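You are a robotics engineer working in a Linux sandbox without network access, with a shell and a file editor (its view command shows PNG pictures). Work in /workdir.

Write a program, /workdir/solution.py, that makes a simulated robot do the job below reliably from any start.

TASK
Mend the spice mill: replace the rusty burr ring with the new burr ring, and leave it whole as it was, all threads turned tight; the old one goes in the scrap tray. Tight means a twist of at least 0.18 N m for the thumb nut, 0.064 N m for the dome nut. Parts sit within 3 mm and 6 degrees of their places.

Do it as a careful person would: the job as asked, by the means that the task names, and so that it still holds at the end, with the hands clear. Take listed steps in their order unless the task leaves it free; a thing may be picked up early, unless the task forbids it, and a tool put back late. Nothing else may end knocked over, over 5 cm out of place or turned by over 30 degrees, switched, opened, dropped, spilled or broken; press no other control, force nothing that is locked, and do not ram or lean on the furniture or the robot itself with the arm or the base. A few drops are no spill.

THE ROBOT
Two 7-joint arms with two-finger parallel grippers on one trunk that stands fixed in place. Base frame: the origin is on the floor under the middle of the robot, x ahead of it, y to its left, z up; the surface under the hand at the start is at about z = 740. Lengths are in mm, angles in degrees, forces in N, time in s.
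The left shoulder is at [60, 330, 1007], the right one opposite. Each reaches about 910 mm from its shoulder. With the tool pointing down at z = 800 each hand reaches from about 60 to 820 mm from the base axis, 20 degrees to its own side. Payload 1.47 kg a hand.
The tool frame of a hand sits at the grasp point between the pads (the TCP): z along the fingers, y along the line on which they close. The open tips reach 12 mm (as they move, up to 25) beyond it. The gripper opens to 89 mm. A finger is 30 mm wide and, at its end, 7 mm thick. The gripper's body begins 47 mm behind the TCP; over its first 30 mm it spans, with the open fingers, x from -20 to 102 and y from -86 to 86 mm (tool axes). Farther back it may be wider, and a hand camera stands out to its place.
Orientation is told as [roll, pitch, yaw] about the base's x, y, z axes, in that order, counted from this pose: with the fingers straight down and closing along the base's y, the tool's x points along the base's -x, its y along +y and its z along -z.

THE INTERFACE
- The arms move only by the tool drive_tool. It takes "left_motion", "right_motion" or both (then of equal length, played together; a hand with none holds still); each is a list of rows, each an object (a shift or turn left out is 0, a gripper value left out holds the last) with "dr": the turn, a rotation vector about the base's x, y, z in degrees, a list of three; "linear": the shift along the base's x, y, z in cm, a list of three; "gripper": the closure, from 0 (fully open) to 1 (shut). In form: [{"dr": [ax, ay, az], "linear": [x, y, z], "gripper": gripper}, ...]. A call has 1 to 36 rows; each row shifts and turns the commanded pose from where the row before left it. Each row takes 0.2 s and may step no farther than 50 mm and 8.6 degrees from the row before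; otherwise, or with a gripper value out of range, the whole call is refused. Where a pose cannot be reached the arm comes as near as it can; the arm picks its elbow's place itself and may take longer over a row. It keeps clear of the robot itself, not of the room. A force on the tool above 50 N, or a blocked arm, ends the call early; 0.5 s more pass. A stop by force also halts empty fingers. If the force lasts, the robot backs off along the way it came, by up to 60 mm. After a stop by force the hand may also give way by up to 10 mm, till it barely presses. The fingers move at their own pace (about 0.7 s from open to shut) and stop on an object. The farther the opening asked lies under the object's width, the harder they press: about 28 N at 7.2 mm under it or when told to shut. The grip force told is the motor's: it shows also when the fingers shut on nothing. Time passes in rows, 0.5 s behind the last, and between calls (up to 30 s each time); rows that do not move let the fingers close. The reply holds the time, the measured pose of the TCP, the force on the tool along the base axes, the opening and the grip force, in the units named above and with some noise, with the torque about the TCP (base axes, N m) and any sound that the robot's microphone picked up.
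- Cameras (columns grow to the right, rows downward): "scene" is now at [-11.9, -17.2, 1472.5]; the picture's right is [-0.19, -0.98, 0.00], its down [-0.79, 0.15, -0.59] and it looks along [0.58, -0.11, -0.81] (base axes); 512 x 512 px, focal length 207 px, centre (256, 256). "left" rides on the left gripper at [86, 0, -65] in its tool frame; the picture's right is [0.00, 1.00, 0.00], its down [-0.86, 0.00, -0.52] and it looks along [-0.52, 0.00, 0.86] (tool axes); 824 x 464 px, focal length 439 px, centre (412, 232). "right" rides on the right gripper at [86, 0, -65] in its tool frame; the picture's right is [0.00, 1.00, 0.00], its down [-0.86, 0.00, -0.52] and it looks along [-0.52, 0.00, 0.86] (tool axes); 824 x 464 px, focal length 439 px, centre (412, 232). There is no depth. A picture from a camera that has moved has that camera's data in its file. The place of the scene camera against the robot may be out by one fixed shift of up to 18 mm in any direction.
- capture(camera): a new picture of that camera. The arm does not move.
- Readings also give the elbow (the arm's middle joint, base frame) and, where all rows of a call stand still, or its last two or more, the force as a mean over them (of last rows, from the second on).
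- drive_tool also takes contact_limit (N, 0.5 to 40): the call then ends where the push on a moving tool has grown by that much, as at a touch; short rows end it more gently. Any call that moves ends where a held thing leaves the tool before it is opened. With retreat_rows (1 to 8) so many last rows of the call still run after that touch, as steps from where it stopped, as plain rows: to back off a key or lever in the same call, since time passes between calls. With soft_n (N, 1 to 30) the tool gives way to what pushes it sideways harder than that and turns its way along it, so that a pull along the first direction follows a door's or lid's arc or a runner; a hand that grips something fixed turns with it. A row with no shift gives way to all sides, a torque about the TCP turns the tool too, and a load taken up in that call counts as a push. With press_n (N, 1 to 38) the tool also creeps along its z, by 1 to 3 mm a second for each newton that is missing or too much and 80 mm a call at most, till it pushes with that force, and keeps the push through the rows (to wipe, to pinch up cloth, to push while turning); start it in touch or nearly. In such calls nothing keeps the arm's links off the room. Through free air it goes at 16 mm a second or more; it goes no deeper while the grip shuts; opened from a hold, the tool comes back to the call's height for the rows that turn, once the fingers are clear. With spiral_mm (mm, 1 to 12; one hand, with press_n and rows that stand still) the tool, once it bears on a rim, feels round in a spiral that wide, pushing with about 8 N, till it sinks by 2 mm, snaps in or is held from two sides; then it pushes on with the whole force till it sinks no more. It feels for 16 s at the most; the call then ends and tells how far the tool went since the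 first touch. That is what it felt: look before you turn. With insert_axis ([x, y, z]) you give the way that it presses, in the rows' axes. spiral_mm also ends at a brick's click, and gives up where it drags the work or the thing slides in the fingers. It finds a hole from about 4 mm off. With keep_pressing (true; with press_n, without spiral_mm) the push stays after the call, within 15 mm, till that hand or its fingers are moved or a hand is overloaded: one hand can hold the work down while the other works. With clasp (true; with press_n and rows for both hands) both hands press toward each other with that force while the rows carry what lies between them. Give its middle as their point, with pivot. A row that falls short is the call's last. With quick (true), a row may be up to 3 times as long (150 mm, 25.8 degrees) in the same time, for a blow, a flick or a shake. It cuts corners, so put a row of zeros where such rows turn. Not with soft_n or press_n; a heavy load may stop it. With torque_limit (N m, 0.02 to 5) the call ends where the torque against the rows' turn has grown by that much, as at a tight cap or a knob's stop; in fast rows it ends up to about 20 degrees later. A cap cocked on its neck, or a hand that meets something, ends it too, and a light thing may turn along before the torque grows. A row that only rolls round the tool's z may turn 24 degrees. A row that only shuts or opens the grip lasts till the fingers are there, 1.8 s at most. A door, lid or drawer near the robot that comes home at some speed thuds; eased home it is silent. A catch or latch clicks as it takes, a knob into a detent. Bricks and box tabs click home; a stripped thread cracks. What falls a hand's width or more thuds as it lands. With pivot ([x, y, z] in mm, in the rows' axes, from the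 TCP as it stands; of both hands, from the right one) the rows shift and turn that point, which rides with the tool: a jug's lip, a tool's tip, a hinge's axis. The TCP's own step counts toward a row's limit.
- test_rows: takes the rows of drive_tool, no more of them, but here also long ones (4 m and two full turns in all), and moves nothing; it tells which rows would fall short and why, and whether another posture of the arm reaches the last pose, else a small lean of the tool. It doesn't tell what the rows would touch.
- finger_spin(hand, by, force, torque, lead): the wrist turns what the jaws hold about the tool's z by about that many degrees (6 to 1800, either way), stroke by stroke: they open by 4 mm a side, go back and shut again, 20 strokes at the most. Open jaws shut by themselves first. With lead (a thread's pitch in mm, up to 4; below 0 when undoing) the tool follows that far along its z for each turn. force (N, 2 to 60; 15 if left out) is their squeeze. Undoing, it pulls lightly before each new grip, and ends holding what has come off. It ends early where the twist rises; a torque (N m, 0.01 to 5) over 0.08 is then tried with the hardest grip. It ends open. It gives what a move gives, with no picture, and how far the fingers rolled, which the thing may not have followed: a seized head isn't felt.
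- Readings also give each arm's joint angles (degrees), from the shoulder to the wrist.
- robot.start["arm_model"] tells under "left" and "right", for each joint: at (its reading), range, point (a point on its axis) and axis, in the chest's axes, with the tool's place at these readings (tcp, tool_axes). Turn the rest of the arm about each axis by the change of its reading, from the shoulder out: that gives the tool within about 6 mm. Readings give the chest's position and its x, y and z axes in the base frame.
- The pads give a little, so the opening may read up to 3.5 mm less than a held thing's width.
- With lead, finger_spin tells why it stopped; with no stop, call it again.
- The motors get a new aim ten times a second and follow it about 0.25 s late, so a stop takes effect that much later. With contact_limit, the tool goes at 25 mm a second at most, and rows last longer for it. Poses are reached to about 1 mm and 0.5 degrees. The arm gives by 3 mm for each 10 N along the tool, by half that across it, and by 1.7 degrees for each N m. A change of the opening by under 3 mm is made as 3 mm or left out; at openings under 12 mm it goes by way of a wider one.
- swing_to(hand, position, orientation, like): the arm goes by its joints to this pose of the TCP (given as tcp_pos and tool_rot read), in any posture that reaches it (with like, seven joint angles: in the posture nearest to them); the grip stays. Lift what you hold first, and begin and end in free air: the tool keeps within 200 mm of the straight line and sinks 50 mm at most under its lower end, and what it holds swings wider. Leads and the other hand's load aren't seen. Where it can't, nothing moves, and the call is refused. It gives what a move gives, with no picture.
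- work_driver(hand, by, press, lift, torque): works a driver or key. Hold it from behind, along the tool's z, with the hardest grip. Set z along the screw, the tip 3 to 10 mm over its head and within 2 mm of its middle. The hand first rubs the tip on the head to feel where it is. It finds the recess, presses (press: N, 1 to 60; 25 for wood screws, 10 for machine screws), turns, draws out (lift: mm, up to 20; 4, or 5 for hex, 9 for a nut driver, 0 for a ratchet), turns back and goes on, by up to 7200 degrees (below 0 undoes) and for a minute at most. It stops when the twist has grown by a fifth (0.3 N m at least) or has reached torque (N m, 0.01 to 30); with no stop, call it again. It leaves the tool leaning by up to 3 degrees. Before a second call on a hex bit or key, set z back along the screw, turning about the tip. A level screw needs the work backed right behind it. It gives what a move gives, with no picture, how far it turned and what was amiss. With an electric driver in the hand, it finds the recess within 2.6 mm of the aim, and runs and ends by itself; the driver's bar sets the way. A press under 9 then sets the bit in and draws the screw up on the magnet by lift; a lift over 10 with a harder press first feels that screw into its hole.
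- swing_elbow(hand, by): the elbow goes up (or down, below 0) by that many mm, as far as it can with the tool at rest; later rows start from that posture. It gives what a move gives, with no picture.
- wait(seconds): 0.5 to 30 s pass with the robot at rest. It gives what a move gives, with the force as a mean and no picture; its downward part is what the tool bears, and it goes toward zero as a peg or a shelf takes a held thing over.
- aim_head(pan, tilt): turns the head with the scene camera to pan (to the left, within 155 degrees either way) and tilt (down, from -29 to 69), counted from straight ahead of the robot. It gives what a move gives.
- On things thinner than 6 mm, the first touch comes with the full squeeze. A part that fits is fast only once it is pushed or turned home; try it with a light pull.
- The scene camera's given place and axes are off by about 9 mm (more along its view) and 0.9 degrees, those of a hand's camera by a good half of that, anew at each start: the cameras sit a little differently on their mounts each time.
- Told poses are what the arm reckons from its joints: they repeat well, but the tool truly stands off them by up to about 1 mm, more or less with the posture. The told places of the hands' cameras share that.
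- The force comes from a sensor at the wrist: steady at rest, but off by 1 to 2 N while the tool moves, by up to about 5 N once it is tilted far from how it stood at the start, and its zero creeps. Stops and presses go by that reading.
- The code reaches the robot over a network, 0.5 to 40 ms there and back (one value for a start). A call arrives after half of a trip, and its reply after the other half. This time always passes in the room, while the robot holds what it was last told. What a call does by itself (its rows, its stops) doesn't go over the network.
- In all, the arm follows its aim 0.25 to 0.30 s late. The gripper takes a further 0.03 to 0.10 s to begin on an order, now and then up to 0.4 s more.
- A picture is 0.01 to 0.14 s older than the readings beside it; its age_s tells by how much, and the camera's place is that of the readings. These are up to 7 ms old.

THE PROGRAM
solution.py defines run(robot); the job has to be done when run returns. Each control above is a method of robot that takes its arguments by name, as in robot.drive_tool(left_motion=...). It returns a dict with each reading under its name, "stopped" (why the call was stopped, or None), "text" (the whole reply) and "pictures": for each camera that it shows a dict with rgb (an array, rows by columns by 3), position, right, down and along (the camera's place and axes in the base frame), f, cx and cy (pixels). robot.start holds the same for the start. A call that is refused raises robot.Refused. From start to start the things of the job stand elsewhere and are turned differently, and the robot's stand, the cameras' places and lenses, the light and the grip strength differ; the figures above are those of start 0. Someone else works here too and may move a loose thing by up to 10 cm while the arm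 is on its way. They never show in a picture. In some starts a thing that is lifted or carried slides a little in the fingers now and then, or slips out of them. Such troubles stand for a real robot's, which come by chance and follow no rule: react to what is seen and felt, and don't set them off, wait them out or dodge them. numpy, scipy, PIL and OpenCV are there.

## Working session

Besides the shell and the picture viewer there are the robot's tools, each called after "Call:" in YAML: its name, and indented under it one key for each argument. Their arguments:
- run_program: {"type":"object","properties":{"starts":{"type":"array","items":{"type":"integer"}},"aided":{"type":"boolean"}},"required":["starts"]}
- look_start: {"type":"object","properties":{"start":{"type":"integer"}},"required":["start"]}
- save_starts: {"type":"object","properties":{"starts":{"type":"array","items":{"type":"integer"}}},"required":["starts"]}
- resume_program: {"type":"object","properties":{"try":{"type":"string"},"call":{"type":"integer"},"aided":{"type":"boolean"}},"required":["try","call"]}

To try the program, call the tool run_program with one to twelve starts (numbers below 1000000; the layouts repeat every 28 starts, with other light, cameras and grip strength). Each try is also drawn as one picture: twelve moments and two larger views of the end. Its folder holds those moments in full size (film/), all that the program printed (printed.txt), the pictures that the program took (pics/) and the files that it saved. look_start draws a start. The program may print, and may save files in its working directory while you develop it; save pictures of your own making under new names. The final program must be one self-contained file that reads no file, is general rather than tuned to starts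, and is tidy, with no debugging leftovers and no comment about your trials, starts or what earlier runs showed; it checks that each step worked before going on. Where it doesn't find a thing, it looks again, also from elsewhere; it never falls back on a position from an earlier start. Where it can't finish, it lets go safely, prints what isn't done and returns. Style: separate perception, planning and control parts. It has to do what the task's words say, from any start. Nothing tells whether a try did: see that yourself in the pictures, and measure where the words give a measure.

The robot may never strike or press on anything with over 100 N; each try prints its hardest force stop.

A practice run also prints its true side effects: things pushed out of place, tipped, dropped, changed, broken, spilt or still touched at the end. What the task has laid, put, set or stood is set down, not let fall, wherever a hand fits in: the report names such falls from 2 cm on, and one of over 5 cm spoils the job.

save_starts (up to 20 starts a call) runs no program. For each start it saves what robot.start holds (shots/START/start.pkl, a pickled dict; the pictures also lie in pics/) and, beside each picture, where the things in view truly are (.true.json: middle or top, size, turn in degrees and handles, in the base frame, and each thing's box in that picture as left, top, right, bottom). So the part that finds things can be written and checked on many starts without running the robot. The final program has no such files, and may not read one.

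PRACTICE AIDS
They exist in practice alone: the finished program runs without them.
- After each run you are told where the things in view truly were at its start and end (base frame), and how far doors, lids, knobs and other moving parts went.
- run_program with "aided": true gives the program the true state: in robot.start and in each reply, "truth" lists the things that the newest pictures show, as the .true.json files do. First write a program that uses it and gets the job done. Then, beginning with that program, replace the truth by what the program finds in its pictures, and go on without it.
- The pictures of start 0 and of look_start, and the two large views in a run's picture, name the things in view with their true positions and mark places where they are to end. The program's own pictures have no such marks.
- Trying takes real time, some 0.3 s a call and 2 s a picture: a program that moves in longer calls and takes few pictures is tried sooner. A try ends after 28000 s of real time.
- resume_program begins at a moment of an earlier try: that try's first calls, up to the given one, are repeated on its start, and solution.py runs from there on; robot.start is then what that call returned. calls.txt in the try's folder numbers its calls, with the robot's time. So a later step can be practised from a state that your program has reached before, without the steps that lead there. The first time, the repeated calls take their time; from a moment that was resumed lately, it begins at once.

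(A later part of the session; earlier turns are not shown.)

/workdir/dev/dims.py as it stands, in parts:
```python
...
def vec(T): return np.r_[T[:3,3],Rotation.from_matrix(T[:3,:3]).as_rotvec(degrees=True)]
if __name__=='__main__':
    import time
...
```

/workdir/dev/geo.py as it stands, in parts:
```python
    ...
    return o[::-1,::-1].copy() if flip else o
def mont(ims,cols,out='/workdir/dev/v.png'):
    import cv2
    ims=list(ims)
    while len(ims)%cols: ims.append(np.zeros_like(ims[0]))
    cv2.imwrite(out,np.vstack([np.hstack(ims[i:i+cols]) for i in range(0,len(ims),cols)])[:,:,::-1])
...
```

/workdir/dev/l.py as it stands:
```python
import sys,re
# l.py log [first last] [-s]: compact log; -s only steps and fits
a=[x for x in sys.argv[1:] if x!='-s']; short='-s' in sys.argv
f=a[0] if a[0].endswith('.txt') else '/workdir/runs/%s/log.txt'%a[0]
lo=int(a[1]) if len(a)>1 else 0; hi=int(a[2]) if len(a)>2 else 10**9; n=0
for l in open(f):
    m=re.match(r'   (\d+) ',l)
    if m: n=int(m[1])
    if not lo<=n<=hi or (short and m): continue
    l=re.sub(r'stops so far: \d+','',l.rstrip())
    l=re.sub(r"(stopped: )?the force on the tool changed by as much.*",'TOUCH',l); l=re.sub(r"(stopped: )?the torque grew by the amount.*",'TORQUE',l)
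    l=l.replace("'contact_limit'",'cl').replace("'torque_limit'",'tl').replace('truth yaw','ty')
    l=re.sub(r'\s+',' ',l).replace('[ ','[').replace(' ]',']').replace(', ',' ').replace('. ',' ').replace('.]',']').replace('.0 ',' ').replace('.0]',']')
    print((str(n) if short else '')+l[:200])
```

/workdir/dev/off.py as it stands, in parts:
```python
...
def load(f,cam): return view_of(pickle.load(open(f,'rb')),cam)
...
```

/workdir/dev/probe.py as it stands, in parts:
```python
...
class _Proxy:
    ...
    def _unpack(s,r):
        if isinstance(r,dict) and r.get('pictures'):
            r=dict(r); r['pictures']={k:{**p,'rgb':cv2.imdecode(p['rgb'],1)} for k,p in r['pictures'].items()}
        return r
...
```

```bash
cd /workdir && python dev/l.py 020_start13 1329 1500 -s | cut -c1-150
```

```text
1329== check_seat left thumb nut
1329== check_mill left
1330 * fit_among -> seen([555.4 19.5 821.4] yaw -0.3 tilt 0 sup 0.50/219) 0.1s
1330 * fit_among -> seen([608 70.8 828.4] yaw -0.3 tilt 0.2 sup 0.75/164) 0.0s
1330 * see_on_seat thumb nut -> seen([608 70.8 828.4] yaw -0.3 tilt 0.2 sup 0.75/164) ERR [-0.4 0.2 -3.6] ty 74 tilt 0 0.0s
1330== put_on crank
1330== recover crank
1330== fetch crank
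1330== send_home right
1334== check_mill left
1335 * fit_among -> seen([556.3 19.9 821.7] yaw -0.4 tilt 0 sup 0.69/259) 0.1s
1335 * fit_among -> seen([556.7 19.7 821.7] yaw 6.6 tilt 0 sup 0.67/128) 0.0s
1335 * refit_spindle -> True 0.1s
1335== pick_up crank choice(0 left [-30 0 26.5] yaw -180 tilt 0)
1335== send_home right
1340 * fit_among -> seen([716 131.2 739.8] yaw -0.4 tilt 0 sup 0.82/415) 0.1s
1340 * refit crank -> True ERR [0.5 -0.5 -0.4] ty 180 tilt 0 0.1s
1344== insert left crank
1348 * fit_among -> seen([556.8 18.3 929.3] yaw 4.6 tilt 0.5 sup 0.81/256) 0.1s
1348 * refit_held crank ->  ERR [0.4 0.7 0.1] ty -175 tilt 0 0.1s
1348 * fit_among -> seen([556.4 20.2 822.2] yaw -0.5 tilt 0 sup 0.66/176) 0.0s
1348 * fit_among -> seen([556.7 19.9 822.2] yaw 4.8 tilt 0 sup 0.68/110) 0.0s
1348 * refit_spindle -> True 0.1s
1349== sink left crank [527.3 16.4 920.9] yaw -175 tilt 0
1352== bring_crank_round left
1353== hold_crank right
1360== check_seat left crank
1360== check_mill left
1361 * fit_among -> seen([556.4 20 822.1] yaw -0.5 tilt 0 sup 0.70/172) 0.1s
1361 * fit_among -> seen([556.7 19.8 895.1] yaw -0.3 tilt 1.6 sup 0.77/351) 0.1s
1361 * see_on_seat crank -> seen([556.7 19.8 895.1] yaw -0.3 tilt 1.6 sup 0.77/351) ERR [1.1 -0.2 1] ty 180 tilt 1 0.1s
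1361== put_on dome nut
1361== recover dome nut
1361== steady_crank
1361== fetch dome nut
1361== pick_up dome nut choice(0.1 left [0 0 27] yaw -120 tilt 0)
1366 * fit_among -> seen([684 67.8 739.8] yaw -61.8 tilt 0 sup 0.74/90) 0.0s
1366 * refit dome nut -> True ERR [-0 -0.2 -0.3] ty -121 tilt 0 0.0s
1370== insert left dome nut
1374 * fit_among -> seen([556.4 20.1 931.5] yaw 28.1 tilt 1.5 sup 0.77/94) 0.1s
1374 * refit_held dome nut ->  ERR [0.2 0.1 -0.6] ty -28 tilt 0 0.1s
1374 * fit_among -> seen([556.3 20.4 821.6] yaw -0.8 tilt 0 sup 0.65/230) 0.1s
1374 * fit_among -> seen([556.4 20.2 821.6] yaw 5.2 tilt 0 sup 0.53/95) 0.0s
1374 * refit_spindle -> True 0.1s
1375== sink left dome nut [556.6 20.7 933.8] yaw -92 tilt 0
1377== screw_down left dome nut
```

```bash
cd /workdir && dev/ll 020_start13 1375 1425 | grep -v "g3[0-9]"; dev/ll 020_start13 1426 2706 100 | head -14
```

```text
 1375 n2 t1684 p[556.7 20.5 957.3] r[0 -0.3 -91.8] F[-0.4 0.4 1] Tz0.02 g23.2
== sink left dome nut [556.6 20.7 933.8] yaw -92 tilt 0
 1376 n19 {cl: 3} t1689 p[556.4 20.7 933.3] r[0 -0.3 -91.8] F[-1.3 0 1.3] Tz0.02 g23.2 row 19 : TOUCH
 1377 n3 {cl: 3} t1690 p[556.3 20.7 933.3] r[0 -0.3 -91.8] F[-1.2 0.1 1.4] Tz0.02 g23.2 row 3 : TOUCH
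== screw_down left dome nut
 1378 n12 t1693 p[556.4 20.4 932.9] r[-0.1 0.3 28.2] F[-1 0.2 -1.3] Tz0.02 g23.2
 1381 n1 t1698 p[556.5 20.7 933.1] r[0.1 -0.1 -91.9] F[-1.4 0.2 1.4] Tz0.02 g24
 1382 n12 t1701 p[555.9 20.3 932.6] r[-0.2 0.3 28.1] F[-1.5 0 0.6] Tz0.01 g24
 1386 n1 t1706 p[556.3 20.7 932.1] r[0 -0.1 -92] F[-1.3 0.5 1.1] Tz0.02 g23.6
 1387 n12 t1709 p[556.3 20 931.5] r[-0.1 0.3 27.9] F[-2.5 -0.5 0.8] Tz0.02 g23.6
 1390 n1 t1715 p[556.4 20.2 931.6] r[0.1 -0.2 -92] F[-1.2 0 0.9] Tz0.02 g23.2
 1391 n12 t1718 p[556.1 20.3 931.6] r[-0.2 0.1 28.1] F[-1.3 -0.3 1.1] Tz0.02 g23.2
 1395 n1 t1725 p[556.4 20.8 930.9] r[0.1 -0.1 -92] F[-1.5 0.3 0.9] Tz0.02 g24
 1396 n12 t1728 p[556 20 930.2] r[0 0.3 28.1] F[-3.1 -0.4 0.9] Tz0.01 g24
 1399 n1 t1732 p[556.4 21.1 930.7] r[-0.1 -0.2 -91.9] F[-1 -0.2 0.7] Tz0.01 g23.6
 1400 n12 t1735 p[556.3 20 930.1] r[-0.4 0.5 27.9] F[-2.6 -1.1 1.1] Tz0.03 g23.6
 1404 n1 t1742 p[556.3 20.7 929.6] r[0.1 -0.2 -92.2] F[-1.1 0 0.6] Tz0.02 g23.2
 1405 n12 t1744 p[556 20.8 929.1] r[-0.2 0.2 28.1] F[-1.9 -1.3 1.2] Tz0.03 g23.2
 1408 n1 t1749 p[556.4 20.6 929.4] r[0.1 0 -91.8] F[-0.6 0 1.2] Tz0.01 g24
 1409 n12 t1752 p[555.9 19.9 928.6] r[-0.2 0.2 27.8] F[-0.5 -0.8 1.1] Tz0.02 g24
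 1413 n1 t1758 p[556.5 20.4 927.3] r[0 -0.1 -92] F[-1.4 0.3 1.1] Tz0.03 g23.6
 1421 n1 t1765 p[556.4 20.5 927.3] r[0 -0.1 -92] F[-0.9 0.3 1.1] Tz0.03 g23.6
 1422 n36 {tl: 0.08} t1773 p[556.1 20.2 927] r[-0.3 0.4 52] F[-1.7 -1 1.1] Tz0.02 g23.6
 1423 n5 {tl: 0.08} t1775 p[556.2 20.7 926.9] r[-0.3 0.5 32.9] F[-1.6 -0.9 0.9] Tz0.00 g23.6 row 4 : TORQUE
 1424 n1 t1775 p[556.2 20.7 927.1] r[-0.3 0.5 33] F[-1.3 -0.7 1] Tz0.02 g23.6
 1425 n1 t1776 p[556.2 20.7 927.1] r[-0.3 0.5 33] F[-1.1 -0.3 1] Tz0.02 g23.6
 1426 n1 t1777 p[556.2 20.7 927] r[-0.3 0.5 33] F[-1.1 -0.4 0.7] Tz0.02 g23.6
 1526 n1 t1860 p[557.8 19.3 928] r[-0.3 0 175.6] F[-0.7 0.5 0.8] Tz0.02 g24
 1626 n1 t1939 p[555.8 19.3 928] r[-0.2 0.9 65.7] F[-0.6 1.8 0.8] Tz0.02 g22.8
 1726 n32 {tl: 0.08} t2021 p[557.5 19.9 927.7] r[-0.3 -0.4 -155.2] F[-1.3 0.3 0.8] Tz0.02 g23.2 row 3 : TORQUE
 1826 n14 {tl: 0.08} t2100 p[557 16.6 927.5] r[-0.4 0.2 99.4] F[-0.7 0.1 0.5] Tz0.02 g23.2 row 3 : TORQUE
 1926 n1 t2182 p[557 20.7 926.8] r[-0.1 -0.5 -107] F[-1.1 -0.6 0.7] Tz0.02 g23.6
 2026 n1 t2261 p[557.6 18 926.8] r[-0.5 -0.7 138.2] F[-1 -0.2 0.9] Tz0.02 g23.2
 2126 n1 t2340 p[554.5 17.5 926.8] r[0.2 0.4 43.8] F[0.4 0.6 0.7] Tz0.02 g23.6
 2226 n1 t2422 p[558.5 19.9 926.9] r[-0.3 -0.6 -164.8] F[-0.5 0.5 1] Tz0.02 g23.2
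 2326 n1 t2501 p[556.2 14.8 927.1] r[-0.3 0.3 90] F[-0.3 -1.1 0.5] Tz0.02 g22.8
 2426 n1 t2583 p[557.5 21.7 926.8] r[-0.2 -0.4 -126.8] F[-0.4 2.2 0.5] Tz0.02 g23.2
 2526 n1 t2662 p[557.1 16.8 926.9] r[-0.6 -0.7 123.4] F[-1.6 0.1 0.6] Tz0.01 g23.2
 2626 n1 t2741 p[554.1 17.9 926.9] r[0.3 0.8 31.3] F[-1.1 -0.1 0.4] Tz0.03 g23.2
PRINT Trying to put on the dome nut: the dome nut does not come tight.
```

```bash
cd /workdir && dev/ll 020_start13 1349 1360 | grep -v '\*'; cat > dev/rec.py <<'EOF'
import pickle,cv2,numpy as np,sys
def calls(run):
    f=open('/workdir/runs/%s/rec.pkl'%run,'rb'); n=0
    while True:
        try: name,k,r=pickle.load(f)
        except EOFError: return
        yield n,name,k,r; n+=1
def img(r):
    p=list(r['pictures'].values())[0]; return cv2.imdecode(p['rgb'],1)
if __name__=='__main__':
    # rec.py run pic n n n | rec.py run truth name n n n
    run,what=sys.argv[1:3]
    if what=='pic':
        want=[int(a) for a in sys.argv[3:]]; ims=[]
        for n,name,k,r in calls(run):
            if n in want:
                im=img(r)[::-1,::-1,::-1]; im=(255*(im/255.)**0.7).astype(np.uint8).copy(); cv2.putText(im,str(n),(5,20),0,0.7,(0,255,255),2); ims.append(im)
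            if n>=max(want): break
        c=2 if len(ims)>1 else 1
        while len(ims)%c: ims.append(np.zeros_like(ims[0]))
        cv2.imwrite('/workdir/dev/v.png',np.vstack([np.hstack(ims[i:i+c]) for i in range(0,len(ims),c)]))
    else:
        names=sys.argv[3].split(','); want=[int(a) for a in sys.argv[4:]]
        for n,name,k,r in calls(run):
            if n in want and isinstance(r,dict): print(n,[(t['name'][:9],t['centre'],t['yaw'],t['tilt']) for t in r.get('truth') or [] if 'centre' in t and any(x in t['name'] for x in names)])
            if n>=max(want): break
EOF
python dev/rec.py 020_start13 truth crank,spindle,dome 1361 1374 1400 1420 1526 1726 2126 2706 2715; python dev/rec.py 020_start13 pic 1361 1374
```

```text
 1349 n2 t1632 p[527.4 16 956.8] r[0 0 -174.9] F[-0.8 0.5 0.2] Tz0.01 g14
== sink left crank [527.3 16.4 920.9] yaw -175 tilt 0
 1350 n26 {cl: 3} t1637 p[527.6 15.7 926.7] r[0 0 -174.9] F[-1.3 1.1 1.6] Tz0.01 g14 row 21 : TOUCH
 1351 n9 {cl: 3} t1638 p[527.5 15.6 926.7] r[0 0 -174.9] F[-1.2 0.5 1.5] Tz0.02 g14 row 4 : TOUCH
 1352 n3 {'press_n': 6 'spiral_mm': 3} t1644 p[526.4 16.7 920.2] r[0.1 0.9 -172.9] F[-0.8 0.2 1.3] Tz0.01 g14 the left tool went since 
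== bring_crank_round left
 1353 n2 t1645 p[525.9 20.1 919.9] r[0.1 1.1 179.6] F[-1 0.7 0.9] Tz0.01 g14
== hold_crank right
 1354 R n19 t1649 p[406.6 -2 1100.5] r[-0.3 -59.8 20.1] F[0.7 0.3 0.4] Tz-0.01 g50.4
 1355 R n4 t1651 p[407.7 -4.1 1020] r[-0.1 -59.8 19.9] F[0.8 0.4 0.5] Tz-0.02 g50.4
 1356 R n13 {cl: 10} t1654 p[407.8 -3.5 959.7] r[-0.2 -59.8 20] F[0.7 0.4 0.6] Tz-0.02 g50.4
 1357 R n17 {cl: 5} t1658 p[465.6 17.1 924.7] r[-0.2 -59.8 20] F[0.7 0.2 0.3] Tz0.01 g50.4
 1358 R n1 t1660 p[465.4 17.2 924.7] r[-0.1 -59.8 20] F[0.5 0.7 0.4] Tz-0.11 g23.6
 1359 n1 t1661 p[526 20 919.9] r[0.1 1 179.7] F[-0.6 0.6 0.9] Tz0.02 g28.4
 1360 n4 t1662 p[526.3 20.3 965.3] r[0.1 1 179.7] F[-0.5 -0.1 0.8] Tz0.01 g28.4
== check_seat left crank
== check_mill left
1361 [('burr spin', [556.0, 20.0, 861.0], -174.0, 0), ('crank han', [515.0, 20.0, 913.0], 180.0, 1), ('dome nut', [684.0, 68.0, 750.0], -121.0, 0)]
1374 [('burr spin', [556.0, 20.0, 861.0], -174.0, 0), ('crank han', [515.0, 20.0, 913.0], 180.0, 1), ('dome nut', [556.0, 20.0, 942.0], -28.0, 0)]
1400 [('burr spin', [557.0, 20.0, 861.0], 173.0, 0), ('crank han', [515.0, 20.0, 913.0], 180.0, 1), ('dome nut', [557.0, 20.0, 913.0], -28.0, 1)]
1420 [('burr spin', [556.0, 20.0, 861.0], 173.0, 0), ('crank han', [515.0, 20.0, 913.0], 180.0, 2), ('dome nut', [556.0, 20.0, 912.0], -149.0, 0)]
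1526 [('burr spin', [556.0, 20.0, 861.0], 171.0, 1), ('crank han', [515.0, 23.0, 914.0], 175.0, 1), ('dome nut', [556.0, 19.0, 911.0], -43.0, 1)]
1726 [('burr spin', [556.0, 20.0, 861.0], 167.0, 1), ('crank han', [516.0, 26.0, 914.0], 171.0, 1), ('dome nut', [556.0, 19.0, 911.0], -48.0, 1)]
2126 [('burr spin', [556.0, 20.0, 861.0], 158.0, 1), ('crank han', [517.0, 31.0, 914.0], 163.0, 1), ('dome nut', [556.0, 19.0, 911.0], -57.0, 1)]
2706 [('burr spin', [556.0, 20.0, 861.0], 140.0, 1), ('crank han', [521.0, 42.0, 914.0], 147.0, 1), ('dome nut', [555.0, 19.0, 911.0], -74.0, 1)]
2715 [('burr spin', [556.0, 20.0, 882.0], 138.0, 4), ('crank han', [519.0, 45.0, 932.0], 144.0, 5), ('dome nut', [553.0, 21.0, 932.0], -76.0, 4)]
```

```bash
cd /workdir; ls; wc -l src/*.py dev/*.py; cat build.sh; cat dev/probe.py
```

```text
__pycache__
build.sh
dev
pics
runs
shots
solution.py
src
start0
   182 src/a_geometry.py
   199 src/b_things.py
   328 src/c_vision.py
   255 src/d_scene.py
   360 src/e_plan.py
   304 src/f_control.py
   465 src/g_job.py
    58 dev/base.py
    46 dev/d2.py
    30 dev/dimfit.py
    76 dev/dims.py
    13 dev/e1.py
    26 dev/e10.py
    28 dev/e11.py
    27 dev/e12.py
    14 dev/e2.py
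    17 dev/e3.py
    21 dev/e4.py
    24 dev/e5.py
    14 dev/e6.py
    30 dev/e7.py
    15 dev/e8.py
    25 dev/e9.py
     8 dev/ed.py
    16 dev/f1.py
    16 dev/f2.py
    26 dev/f3.py
    28 dev/f4.py
    28 dev/geo.py
    14 dev/l.py
    10 dev/lay.py
    12 dev/lay2.py
    13 dev/lg.py
   153 dev/mech.py
    10 dev/mont.py
    16 dev/off.py
    83 dev/probe.py
    26 dev/rec.py
    14 dev/show.py
     7 dev/t1.py
    15 dev/t10.py
    12 dev/t11.py
    48 dev/t12.py
    10 dev/t13.py
    16 dev/t2.py
    10 dev/t3.py
    20 dev/t4.py
    21 dev/t5.py
    11 dev/t6.py
    12 dev/t7.py
    55 dev/t8.py
    23 dev/t9.py
  3290 total
#!/bin/bash
# build.sh [final | probe | replay FOLDER CALLS]
cd /workdir; cat src/*.py > solution.py
if [ "$1" = replay ]; then echo "_REPLAY=('/workdir/runs/$2',$3)" >> solution.py; fi
if [ "$1" != final ]; then cat dev/probe.py >> solution.py; fi
python -m py_compile solution.py && wc -l solution.py


# ---------------- development probe (not part of the final program)
import pickle as _pk, time as _tm, os as _os, traceback as _tb, builtins as _bi, sys as _sys
np.set_printoptions(suppress=True,precision=1,linewidth=220)
_REPLAY=globals().get('_REPLAY')      # (folder, calls)
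class _Stop(BaseException): pass
class _Proxy:
    def __init__(s,robot,log):
        s._r=robot; s.n=0; s.log=log; s.rec=open('rec.pkl','wb'); s.Refused=robot.Refused; s.src=None; s.truth=[]; s.t=0
        s.start=robot.start
        if _REPLAY:
            s.src=open(_REPLAY[0]+'/rec.pkl','rb'); s.start=s._unpack(_pk.load(s.src)[2])
        s._save('start',{},s.start)
    def _unpack(s,r):
        if isinstance(r,dict) and r.get('pictures'):
            r=dict(r); r['pictures']={k:{**p,'rgb':cv2.imdecode(p['rgb'],1)} for k,p in r['pictures'].items()}
        return r
    def _save(s,name,k,r):
        if isinstance(r,dict):
            r=dict(r)
            r['pictures']={c:{**p,'rgb':cv2.imencode('.png',np.asarray(p['rgb']))[1]} for c,p in (r.get('pictures') or {}).items()}
        _pk.dump((name,k,r),s.rec); s.rec.flush()
    def __getattr__(s,name):
        def f(**k):
            if s.src and s.n<_REPLAY[1]:
                try: n0,k0,r=_pk.load(s.src)
                except EOFError: raise _Stop('end of record')
                if n0!=name or [len(v) for v in k0.values() if isinstance(v,list)]!=[len(v) for v in k.values() if isinstance(v,list)]: raise _Stop('replay differs at call %d: %s / %s'%(s.n+1,n0,name))
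                r=s._unpack(r)
            else:
                try: r=getattr(s._r,name)(**k)
                except s.Refused as e: r=str(e)
            s.n+=1; s._save(name,k,r)
            if isinstance(r,str): s.log('   %d %s REFUSED %s'%(s.n,name,r)); raise s.Refused(r)
            s.t=r.get('time',s.t)
            if r.get('truth'): s.truth=r['truth']
            if name=='capture': s.log('   %d capture %s'%(s.n,k['camera'])); return r
            h=k.get('hand') or ('left' if 'left_motion' in k else 'right')
            ex=[l for l in r['text'].split('\n') if l and not l.startswith(('left_','right_','chest','head','time','left joints','right joints','stops so far'))]
            opt={a:b for a,b in k.items() if a in('contact_limit','torque_limit','press_n','spiral_mm')}
            s.log('   %d %s %s n%d %s t%.0f p%s r%s F%s Tz%.2f g%.1f j3=%.0f %s'%(s.n,name[:5],h[0],len(k.get(h+'_motion',[])),opt or '',s.t,r[h+'_tcp_pos'],r[h+'_tool_rot'],r[h+'_contact_force'],r[h+'_torque'][2],r[h+'_finger_gap'],r[h+'_joint angles'][2],' '.join(ex)[:170]))
            return r
        return f
def _show(x):
    if isinstance(x,Sighting): return 'seen(%s yaw %.1f tilt %.1f sup %.2f/%d)'%(x.pose[:3,3],yaw_of(x.pose),tilt_of(x.pose),x.support,x.points) if x.pose is not None else 'seen(None)'
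    if isinstance(x,Choice): return 'choice(%.1f %s %s)'%(x.cost,x.hand.side,_show(x.tool))
    if isinstance(x,np.ndarray) and x.shape==(4,4): return '%s yaw %.0f tilt %.0f'%(x[:3,3],yaw_of(x),min(tilt_of(x),180-tilt_of(x)))
    if isinstance(x,Thing): return x.name
    if isinstance(x,Hand): return x.side
    if isinstance(x,(bool,int,str,np.bool_)): return str(x)
    if isinstance(x,float): return '%.2f'%x
    return '.'
def run(robot):
    f=open('log.txt','w')
    def log(*a): _bi.print(*a,file=f,flush=True)
    px=_Proxy(robot,log); G=globals()
    def both(*a): log('PRINT',*a); _bi.print('[%d]'%px.n,*a)
    G['print']=both
    def wrapf(owner,name,enter):
        fn=owner[name] if isinstance(owner,dict) else getattr(owner,name)
        def w(*a,**k):
            if enter:
                log('==',name,*[_show(x) for x in a[1:]]); return fn(*a,**k)
            t=_tm.time(); r=fn(*a,**k); things=[x for x in a if isinstance(x,Thing)]; tr=''
            if things and things[0].local is not None:
                c=apply(things[0].pose,things[0].shape.middle); key={'spice mill':'mill box'}.get(things[0].name,things[0].name)
                ts=[q for q in px.truth if key in q['name'] and 'centre' in q]
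                if ts: q=min(ts,key=lambda q:np.linalg.norm(q['centre']-c)); tr='ERR %s truth yaw %s tilt %s'%(c-q['centre'],q['yaw'],q['tilt'])
            log('  *',name,*[_show(x) for x in things],'->',_show(r),tr,'%.1fs'%(_tm.time()-t)); return r
        if isinstance(owner,dict): owner[name]=w
        else: setattr(owner,name,w)
    for n in ('fit_among','search','calibrate','cheapest'):
        if n!='cheapest': wrapf(G,n,False)
    for n,v in list(vars(Job).items()):
        if callable(v) and not isinstance(v,staticmethod) and n not in('__init__','steps','run','attempt','free_hands','seat_pose','employ','travel'): wrapf(Job,n,True)
    for n in ('find','refit','refit_held','refit_spindle','see_on_seat','find_crank'): wrapf(Scene,n,False)
    for n in ('grip_to_turn_over',): wrapf(Planner,n,False)
    job=G['_JOB']=Job(px)
    try: job.run()
    except _Stop as e: both('STOP',e)
    except Exception: both(_tb.format_exc()[-900:])
    both('t=%.0f'%px.t)
```

```bash
cd /workdir; cat src/a_*.py src/b_*.py
```

```text
"""Mends the spice mill: takes it apart, swaps the burr ring and puts it together again.

Parts of this file: geometry and the shapes of things, perception, planning, control, and the job.
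Lengths are in mm, angles in degrees, forces in N; poses are 4 x 4 matrices.
"""
import collections
import functools
import itertools

import cv2
import numpy as np
from scipy import ndimage
from scipy.spatial.transform import Rotation

# ======================================================================================
# Geometry
# ======================================================================================

UP = np.array([0.0, 0.0, 1.0])


def pose(position=(0, 0, 0), rotation=None):
    result = np.eye(4)
    result[:3, 3] = position
    if rotation is not None:
        result[:3, :3] = rotation
    return result


def shift(x=0.0, y=0.0, z=0.0):
    return pose((x, y, z))


def turn(axis, degrees):
    """A turn about 'x', 'y', 'z' or a unit vector through the origin."""
    axis = np.eye(3)['xyz'.index(axis)] if isinstance(axis, str) else np.asarray(axis, float)
    return pose(rotation=cv2.Rodrigues(axis * np.radians(degrees))[0])


def inverse(frame):
    return pose(-frame[:3, :3].T @ frame[:3, 3], frame[:3, :3].T)


def apply(frame, points):
    return np.asarray(points, float) @ frame[:3, :3].T + frame[:3, 3]


def nudge(step):
    """The pose of a small motion: a shift and a rotation vector in radians."""
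    return pose(step[:3], cv2.Rodrigues(np.array(step[3:], float))[0])


def turn_between(first, second):
    """The rotation vector, in degrees and base axes, from one pose to another."""
    return Rotation.from_matrix(second[:3, :3] @ first[:3, :3].T).as_rotvec(degrees=True)


def distance(first, second):
    return float(np.linalg.norm(first[:3, 3] - second[:3, 3]))


def angle_between(first, second):
    return float(np.linalg.norm(turn_between(first, second)))


def raised(frame, height):
    return shift(z=height) @ frame


def unit(vector):
    return vector / (np.linalg.norm(vector) + 1e-9)


def wrap(degrees, period=360.0):
    return (degrees + period / 2) % period - period / 2


def bearing(vector):
    return float(np.degrees(np.arctan2(vector[1], vector[0])))


def heading(degrees):
    return np.array([np.cos(np.radians(degrees)), np.sin(np.radians(degrees)), 0.0])


def yaw_of(frame):
    return bearing(frame[:3, 1]) - 90


def tilt_of(frame):
    return float(np.degrees(np.arccos(np.clip(frame[2, 2], -1, 1))))


def upright(position, yaw=0.0):
    return pose(position) @ turn('z', yaw)


def attitude(yaw, lean=0.0):
    """The tool pointing down, with its body leant toward the yaw and its camera on the other side."""
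    return turn('z', yaw) @ turn('y', lean + 180)


def circle(radius, corners=48, phase=0.0):
    angles = np.radians(phase + np.arange(corners) * 360 / corners)
    return np.reshape(radius, (-1, 1)) * np.column_stack([np.cos(angles), np.sin(angles)])


def hexagon(across_flats, corners=6):
    """A hexagon with flats facing +x and -x, drawn with a multiple of six points."""
    angles = 30 + np.arange(corners) * 360 / corners
    return circle(across_flats / 2 / np.cos(np.radians(wrap(angles, 60))), corners, 30)


def rectangle(x0, x1, y0, y1):
    return np.array([[x1, y0], [x1, y1], [x0, y1], [x0, y0]], float)


class Shape:
    """A surface of flat faces, with each edge and the normals of the two faces that meet in it."""

    def __init__(self, triangles, edges, normals):
        self.triangles, self.edges, self.normals = triangles, edges, normals

    def __add__(self, other):
        return Shape(np.concatenate([self.triangles, other.triangles]), np.concatenate([self.edges, other.edges]),
                     np.concatenate([self.normals, other.normals]))

    def radius(self):
        """Half the largest extent."""
        return float(np.ptp(self.edges.reshape(-1, 3), axis=0).max() / 2)

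    def middle(self):
        return (self.edges.min((0, 1)) + self.edges.max((0, 1))) / 2

    def points(self):
        """Points all over the surface, at most about 8 mm apart."""
        weights = np.array([(i, j, 12 - i - j) for i in range(13) for j in range(13 - i)]) / 12
        points = (weights @ self.triangles).reshape(-1, 3)
        points = points[np.argsort(-np.linalg.norm(points - self.middle, axis=1))]
        return points[np.unique(np.floor(points / [8, 8, 4]).astype(int), axis=0, return_index=True)[1]]

    def placed(self, frame):
        return Shape(apply(frame, self.triangles), apply(frame, self.edges), self.normals @ frame[:3, :3].T)

    def outline(self, eye, crease=40.0):
        """The edges that draw the shape for an eye: its silhouette and the creases that face the eye."""
        facing = np.einsum('nkj,nj->nk', self.normals, eye - self.edges.mean(1)) > 0
        sharp = np.sum(self.normals[:, 0] * self.normals[:, 1], 1) < np.cos(np.radians(crease))
        return self.edges[(facing[:, 0] != facing[:, 1]) | (sharp & facing.all(1))]


def loft(loops, hollow=False):
    """A solid through (outline, height) loops that go up its outside, and down its bore if it is hollow."""
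    rings = [np.column_stack([outline, np.full(len(outline), float(z))]) for outline, z in loops]
    if hollow:
        rings = [rings[-1]] + rings + [rings[0]]
    else:
        rings = [np.broadcast_to(rings[0].mean(0), rings[0].shape)] + rings
        rings.append(np.broadcast_to(rings[-1].mean(0), rings[-1].shape))
    rings = np.array(rings)
    ahead = np.roll(rings, -1, 1)
    a, b, c, d = rings[:-1], ahead[:-1], ahead[1:], rings[1:]
    normals = np.cross(c - a, d - b)
    normals /= np.linalg.norm(normals, axis=2, keepdims=True)
    first = 1 if hollow else 0
    edges = [np.stack([a[1:], b[1:]], 2), np.stack([a[first:], d[first:]], 2)]
    sides = [np.stack([normals[:-1], normals[1:]], 2), np.stack([normals, np.roll(normals, 1, 1)], 2)[first:]]
    triangles = np.concatenate([np.stack(corners, 2)[first:] for corners in ((a, b, c), (a, c, d))]).reshape(-1, 3, 3)
    areas = np.linalg.norm(np.cross(triangles[:, 1] - triangles[:, 0], triangles[:, 2] - triangles[:, 0]), axis=1)
    return Shape(triangles[areas > 1e-6], np.concatenate(edges).reshape(-1, 2, 3),
                 np.concatenate(sides).reshape(-1, 2, 3))


def lathe(profile, corners=32, hollow=False):
    return loft([(circle(radius, corners), z) for radius, z in profile], hollow)


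def prism(outline, z0, z1):
    return loft([(outline, z0), (outline, z1)])


# ======================================================================================
# The things of the job. The mill's frame lies on its axis, in the top of the wooden box;
# a part's frame lies on its axis, in its underside.
# ======================================================================================

TABLE_HEIGHT = 740.0
BOX_HEIGHT = 82.0
STUDS = ((52.0, 52.0), (-52.0, -52.0))
LEDGES = ((-40.0, 40.0), (40.0, -40.0))
STUD_HEIGHT = 18.0
PLATE = 4.0
BOSS_TOP = 72.0
HUB_HEIGHT = 7.0
SPINDLE_TOP = 90.5
SOCKET_DEPTH = 12.0
RING_HEIGHT = 26.0
KNOB = np.array([-80.0, 0.0, 26.0])
TRAY_FLOOR = 4.0
PADS = shift(z=17)


def dome_profile(radius, z0, z1):
    return [(radius * np.cos(a), z0 + (z1 - z0) * np.sin(a)) for a in np.radians([0, 20, 40, 60, 80])]


def rounded_rectangle(x, y, radius):
    arc = circle(radius, 16)
    corners = np.roll(rectangle(radius - x, x - radius, radius - y, y - radius), -1, 0)
    return np.concatenate([arc[np.arange(4 * k, 4 * k + 5) % 16] + corner for k, corner in enumerate(corners)])


def box_shape():
    wall, socket = circle(66 / np.cos(np.radians(wrap(np.arange(24) * 15.0, 90))), 24), hexagon(44.8, 24)
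    socket = np.roll(socket, 2, 0)
    shape = loft([(wall, 8 - BOX_HEIGHT), (wall, 0), (socket, 0), (socket, -SOCKET_DEPTH)])
    return shape + prism(rectangle(-80, 80, -80, 80), -BOX_HEIGHT, 8 - BOX_HEIGHT)


def hopper_shape():
    shape = prism(rectangle(-65, 65, -65, 65), 0, PLATE)
    for stud in STUDS:
        shape += lathe([(4, PLATE - 0.1), (4, PLATE + 0.05)], 16).placed(shift(*stud))
    shape += lathe([(30.5, PLATE), (30.5, 23.5), (43, 50), (43, 56), (39.8, 56), (28, 23.5), (28, PLATE)], 40, True)
    shape += prism(rectangle(-40, 40, -5.1, 5.1), 51, 55.9)
    return shape + lathe([(11, 48), (11, BOSS_TOP), (5.6, BOSS_TOP), (5.6, 48)], 24, True)


def crank_shape():
    hub, hole = circle(11, 24, 30), hexagon(8.8, 24)
    shape = loft([(hub, 0), (hub, 6.7), (hole, 6.7), (hole, 0)], True)
    shape += prism(rectangle(-88, -8, -7, 7), 0.6, 5.8)
    knob = lathe([(5.8, 5.8), (5.8, 10.8), (12, 18.4)] + dome_profile(12, 32.8, 39.8), 24)
    return shape + knob.placed(shift(KNOB[0]))


def spindle_shape():
    shank = hexagon(8.2, 24)
    cone, shaft, thread, tip = (circle(radius, 24, 30) for radius in (14.5, 5, 3, 2.7))
    return loft([(cone, -SOCKET_DEPTH), (shaft, 9), (shaft, 73), (shank, 73), (shank, 78), (thread, 78),
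                 (thread, SPINDLE_TOP - 0.7), (tip, SPINDLE_TOP)])


BOX = box_shape()
STUD = lathe([(3, 0), (3, STUD_HEIGHT - 0.7), (2.7, STUD_HEIGHT)], 16)
HOPPER = hopper_shape()
CRANK = crank_shape()
SPINDLE = spindle_shape()
SHANK = prism(hexagon(8.2), 73.5, 78)
SPINDLE_THREAD = lathe([(3, 78), (3, SPINDLE_TOP)])
THUMB_NUT = lathe([(6.3, 0), (6.3, 4), (13.2, 4), (13.2, 14), (3.25, 14), (3.25, 0)], 32, True)
DOME_NUT = lathe([(11.7, 0), (11.7, 12)] + dome_profile(11.2, 12, 20)[1:], 24)
RING = loft([(hexagon(44, 36), 0), (hexagon(44, 36), RING_HEIGHT), (circle(18.6, 36, 30), RING_HEIGHT),
             (circle(15, 36, 30), 0)], True)
TRAY = loft([(rounded_rectangle(60 - inset, 50 - inset, 12.5 - inset), z) for inset, z in (
    (9, 0), (4, 1.5), (1, 5), (0, 10), (0, 25), (3, 25), (3, 12), (4, 8), (7, 5), (11, TRAY_FLOOR))])


def tip_depth(gap):
    """How far the fingertips reach beyond the TCP at this opening."""
    return float(np.interp(gap, [0, 14, 25, 36, 49, 67, 89], [24.3, 25.4, 25.1, 24.5, 23.2, 19.4, 12.2]))


def finger_shape(gap):
    """Both fingers with their knuckles in the tool's frame."""
    tip, inner, knuckle = tip_depth(gap), gap / 2 - 0.5, float(np.interp(gap, [30, 89], [68, 88]))
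    finger = loft([(rectangle(-15.5, 15.5, inner, outer), z) for outer, z in (
        (knuckle, -70), (knuckle, tip - 58), (inner + 18, tip - 42), (inner + 14, tip - 18), (inner + 8.5, tip - 17),
        (inner + 8.5, tip))])
    return finger + finger.placed(turn('z', 180))


@functools.lru_cache(None)
def hand_shape(gap):
    """The fingers, the gripper's body with its camera, and the wrist."""
    shape = finger_shape(gap)
    for x0, x1, y, z0, z1 in ((-24, 24, 48, -150, -46), (-52, -20, 25, -110, -75), (20, 102, 18, -85, -50),
                              (-45, 45, 45, -300, -150)):
        shape += prism(rectangle(x0, x1, -y, y), z0, z1)
    return shape


class Thing:
    """Something in the scene. It lies by itself, or rides on a carrier: another thing or a hand.

    It looks the same after a turn by its period; 0 stands for any turn. A lost thing has to be looked for,
    and a fallen one may not be standing upright.
    """

    def __init__(self, name, shape, period):
        self.name, self.shape, self.period = name, shape, period
        self.carrier = self.local = None
        self.lost = self.fallen = False

    @property
    def known(self):
        return self.local is not None and not self.lost

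    @property
    def pose(self):
        return self.local if self.carrier is None else self.carrier.pose @ self.local

    def put(self, frame, carrier=None):
        self.carrier, self.lost = carrier, False
        self.local = frame if carrier is None else inverse(carrier.pose) @ frame


# Where a fallen part is taken to turn it over: the pads close along the frame's y, on the width.
# The tilts about that axis are those at which the part can come to rest.
Handle = collections.namedtuple('Handle', 'frame width tilts')


class Part(Thing):
    """A part that comes off the mill.

    It sits on its base at a height, meets it on the way down within its depth of that seat, and is well
    clear of it when lifted by its rise. Its grips are poses of the tool in its own frame, with its girth
    between the pads. Spare grips can move it about, but not bring it to its seat.
    """

    PLAY = 14.0

    def __init__(self, name, shape, period, base, height, depth, rise, girth, grips, spare_grips, handle):
        super().__init__(name, shape, period)
        self.base, self.height, self.depth, self.rise = base, height, depth, rise
        self.girth, self.grips, self.spare_grips, self.handle = girth, grips, spare_grips, handle

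    @property
    def width(self):
        return self.handle.width if self.fallen else self.girth

    @property
    def opening(self):
        return self.width + self.PLAY

    @property
    def seat(self):
        return self.base.pose @ shift(z=self.height)

    @property
    def mounted(self):
        return self.carrier is self.base

    @property
    def well_held(self):
        """Whether the hand that carries it has it nearly as in one of its grips."""
        held = inverse(self.local)
        return any(abs(tilt_of(held) - tilt_of(grip)) < 7 and np.linalg.norm(((held - grip) @ PADS)[:3, 3] * [2, 2, 1]) < 7
                   for grip in self.grips)

    def resting(self, frame, *more):
        """A frame of the part, shifted so that it stands over the origin, with any more points on or above z = 0."""
        lowest = apply(frame, np.concatenate([self.shape.points, *more]))[:, 2].min()
        return shift(*-apply(frame, self.shape.middle)[:2], -lowest) @ frame


class Nut(Part):
    """A nut with a 1 mm thread, whose turns are also the mm from where the thread begins to the seat.

    It is turned in strokes of a span, and home to a firm twist, well above the one that counts as tight.
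    """

    PLAY = 10.0

    def __init__(self, name, shape, base, height, depth, girth, waist, turns, span, tight, firm):
        self.grip_height = waist + 20
        grips = [shift(z=self.grip_height) @ attitude(yaw) for yaw in range(0, 360, 30)]
        spare_grips = [shift(z=waist) @ attitude(yaw, lean) @ shift(8, 0, -21)
                       for lean in (0, 25) for yaw in range(0, 360, 30)]
        super().__init__(name, shape, 0, base, height, depth, depth + 18, girth, grips, spare_grips,
                         Handle(shift(z=waist), girth, (90, 180)))
        self.turns, self.span, self.tight, self.firm = turns, span, tight, firm


def ring_grips(*leans):
    """Grips on two flats of a ring. Only with the hand leant well over does the spindle pass the gripper's body."""
    return [shift(z=RING_HEIGHT) @ attitude(yaw, lean) @ shift(0.15 * min(lean, 40), 0, max(-10 - lean / 4, -17))
            for lean in leans for yaw in range(30, 390, 60)]
```

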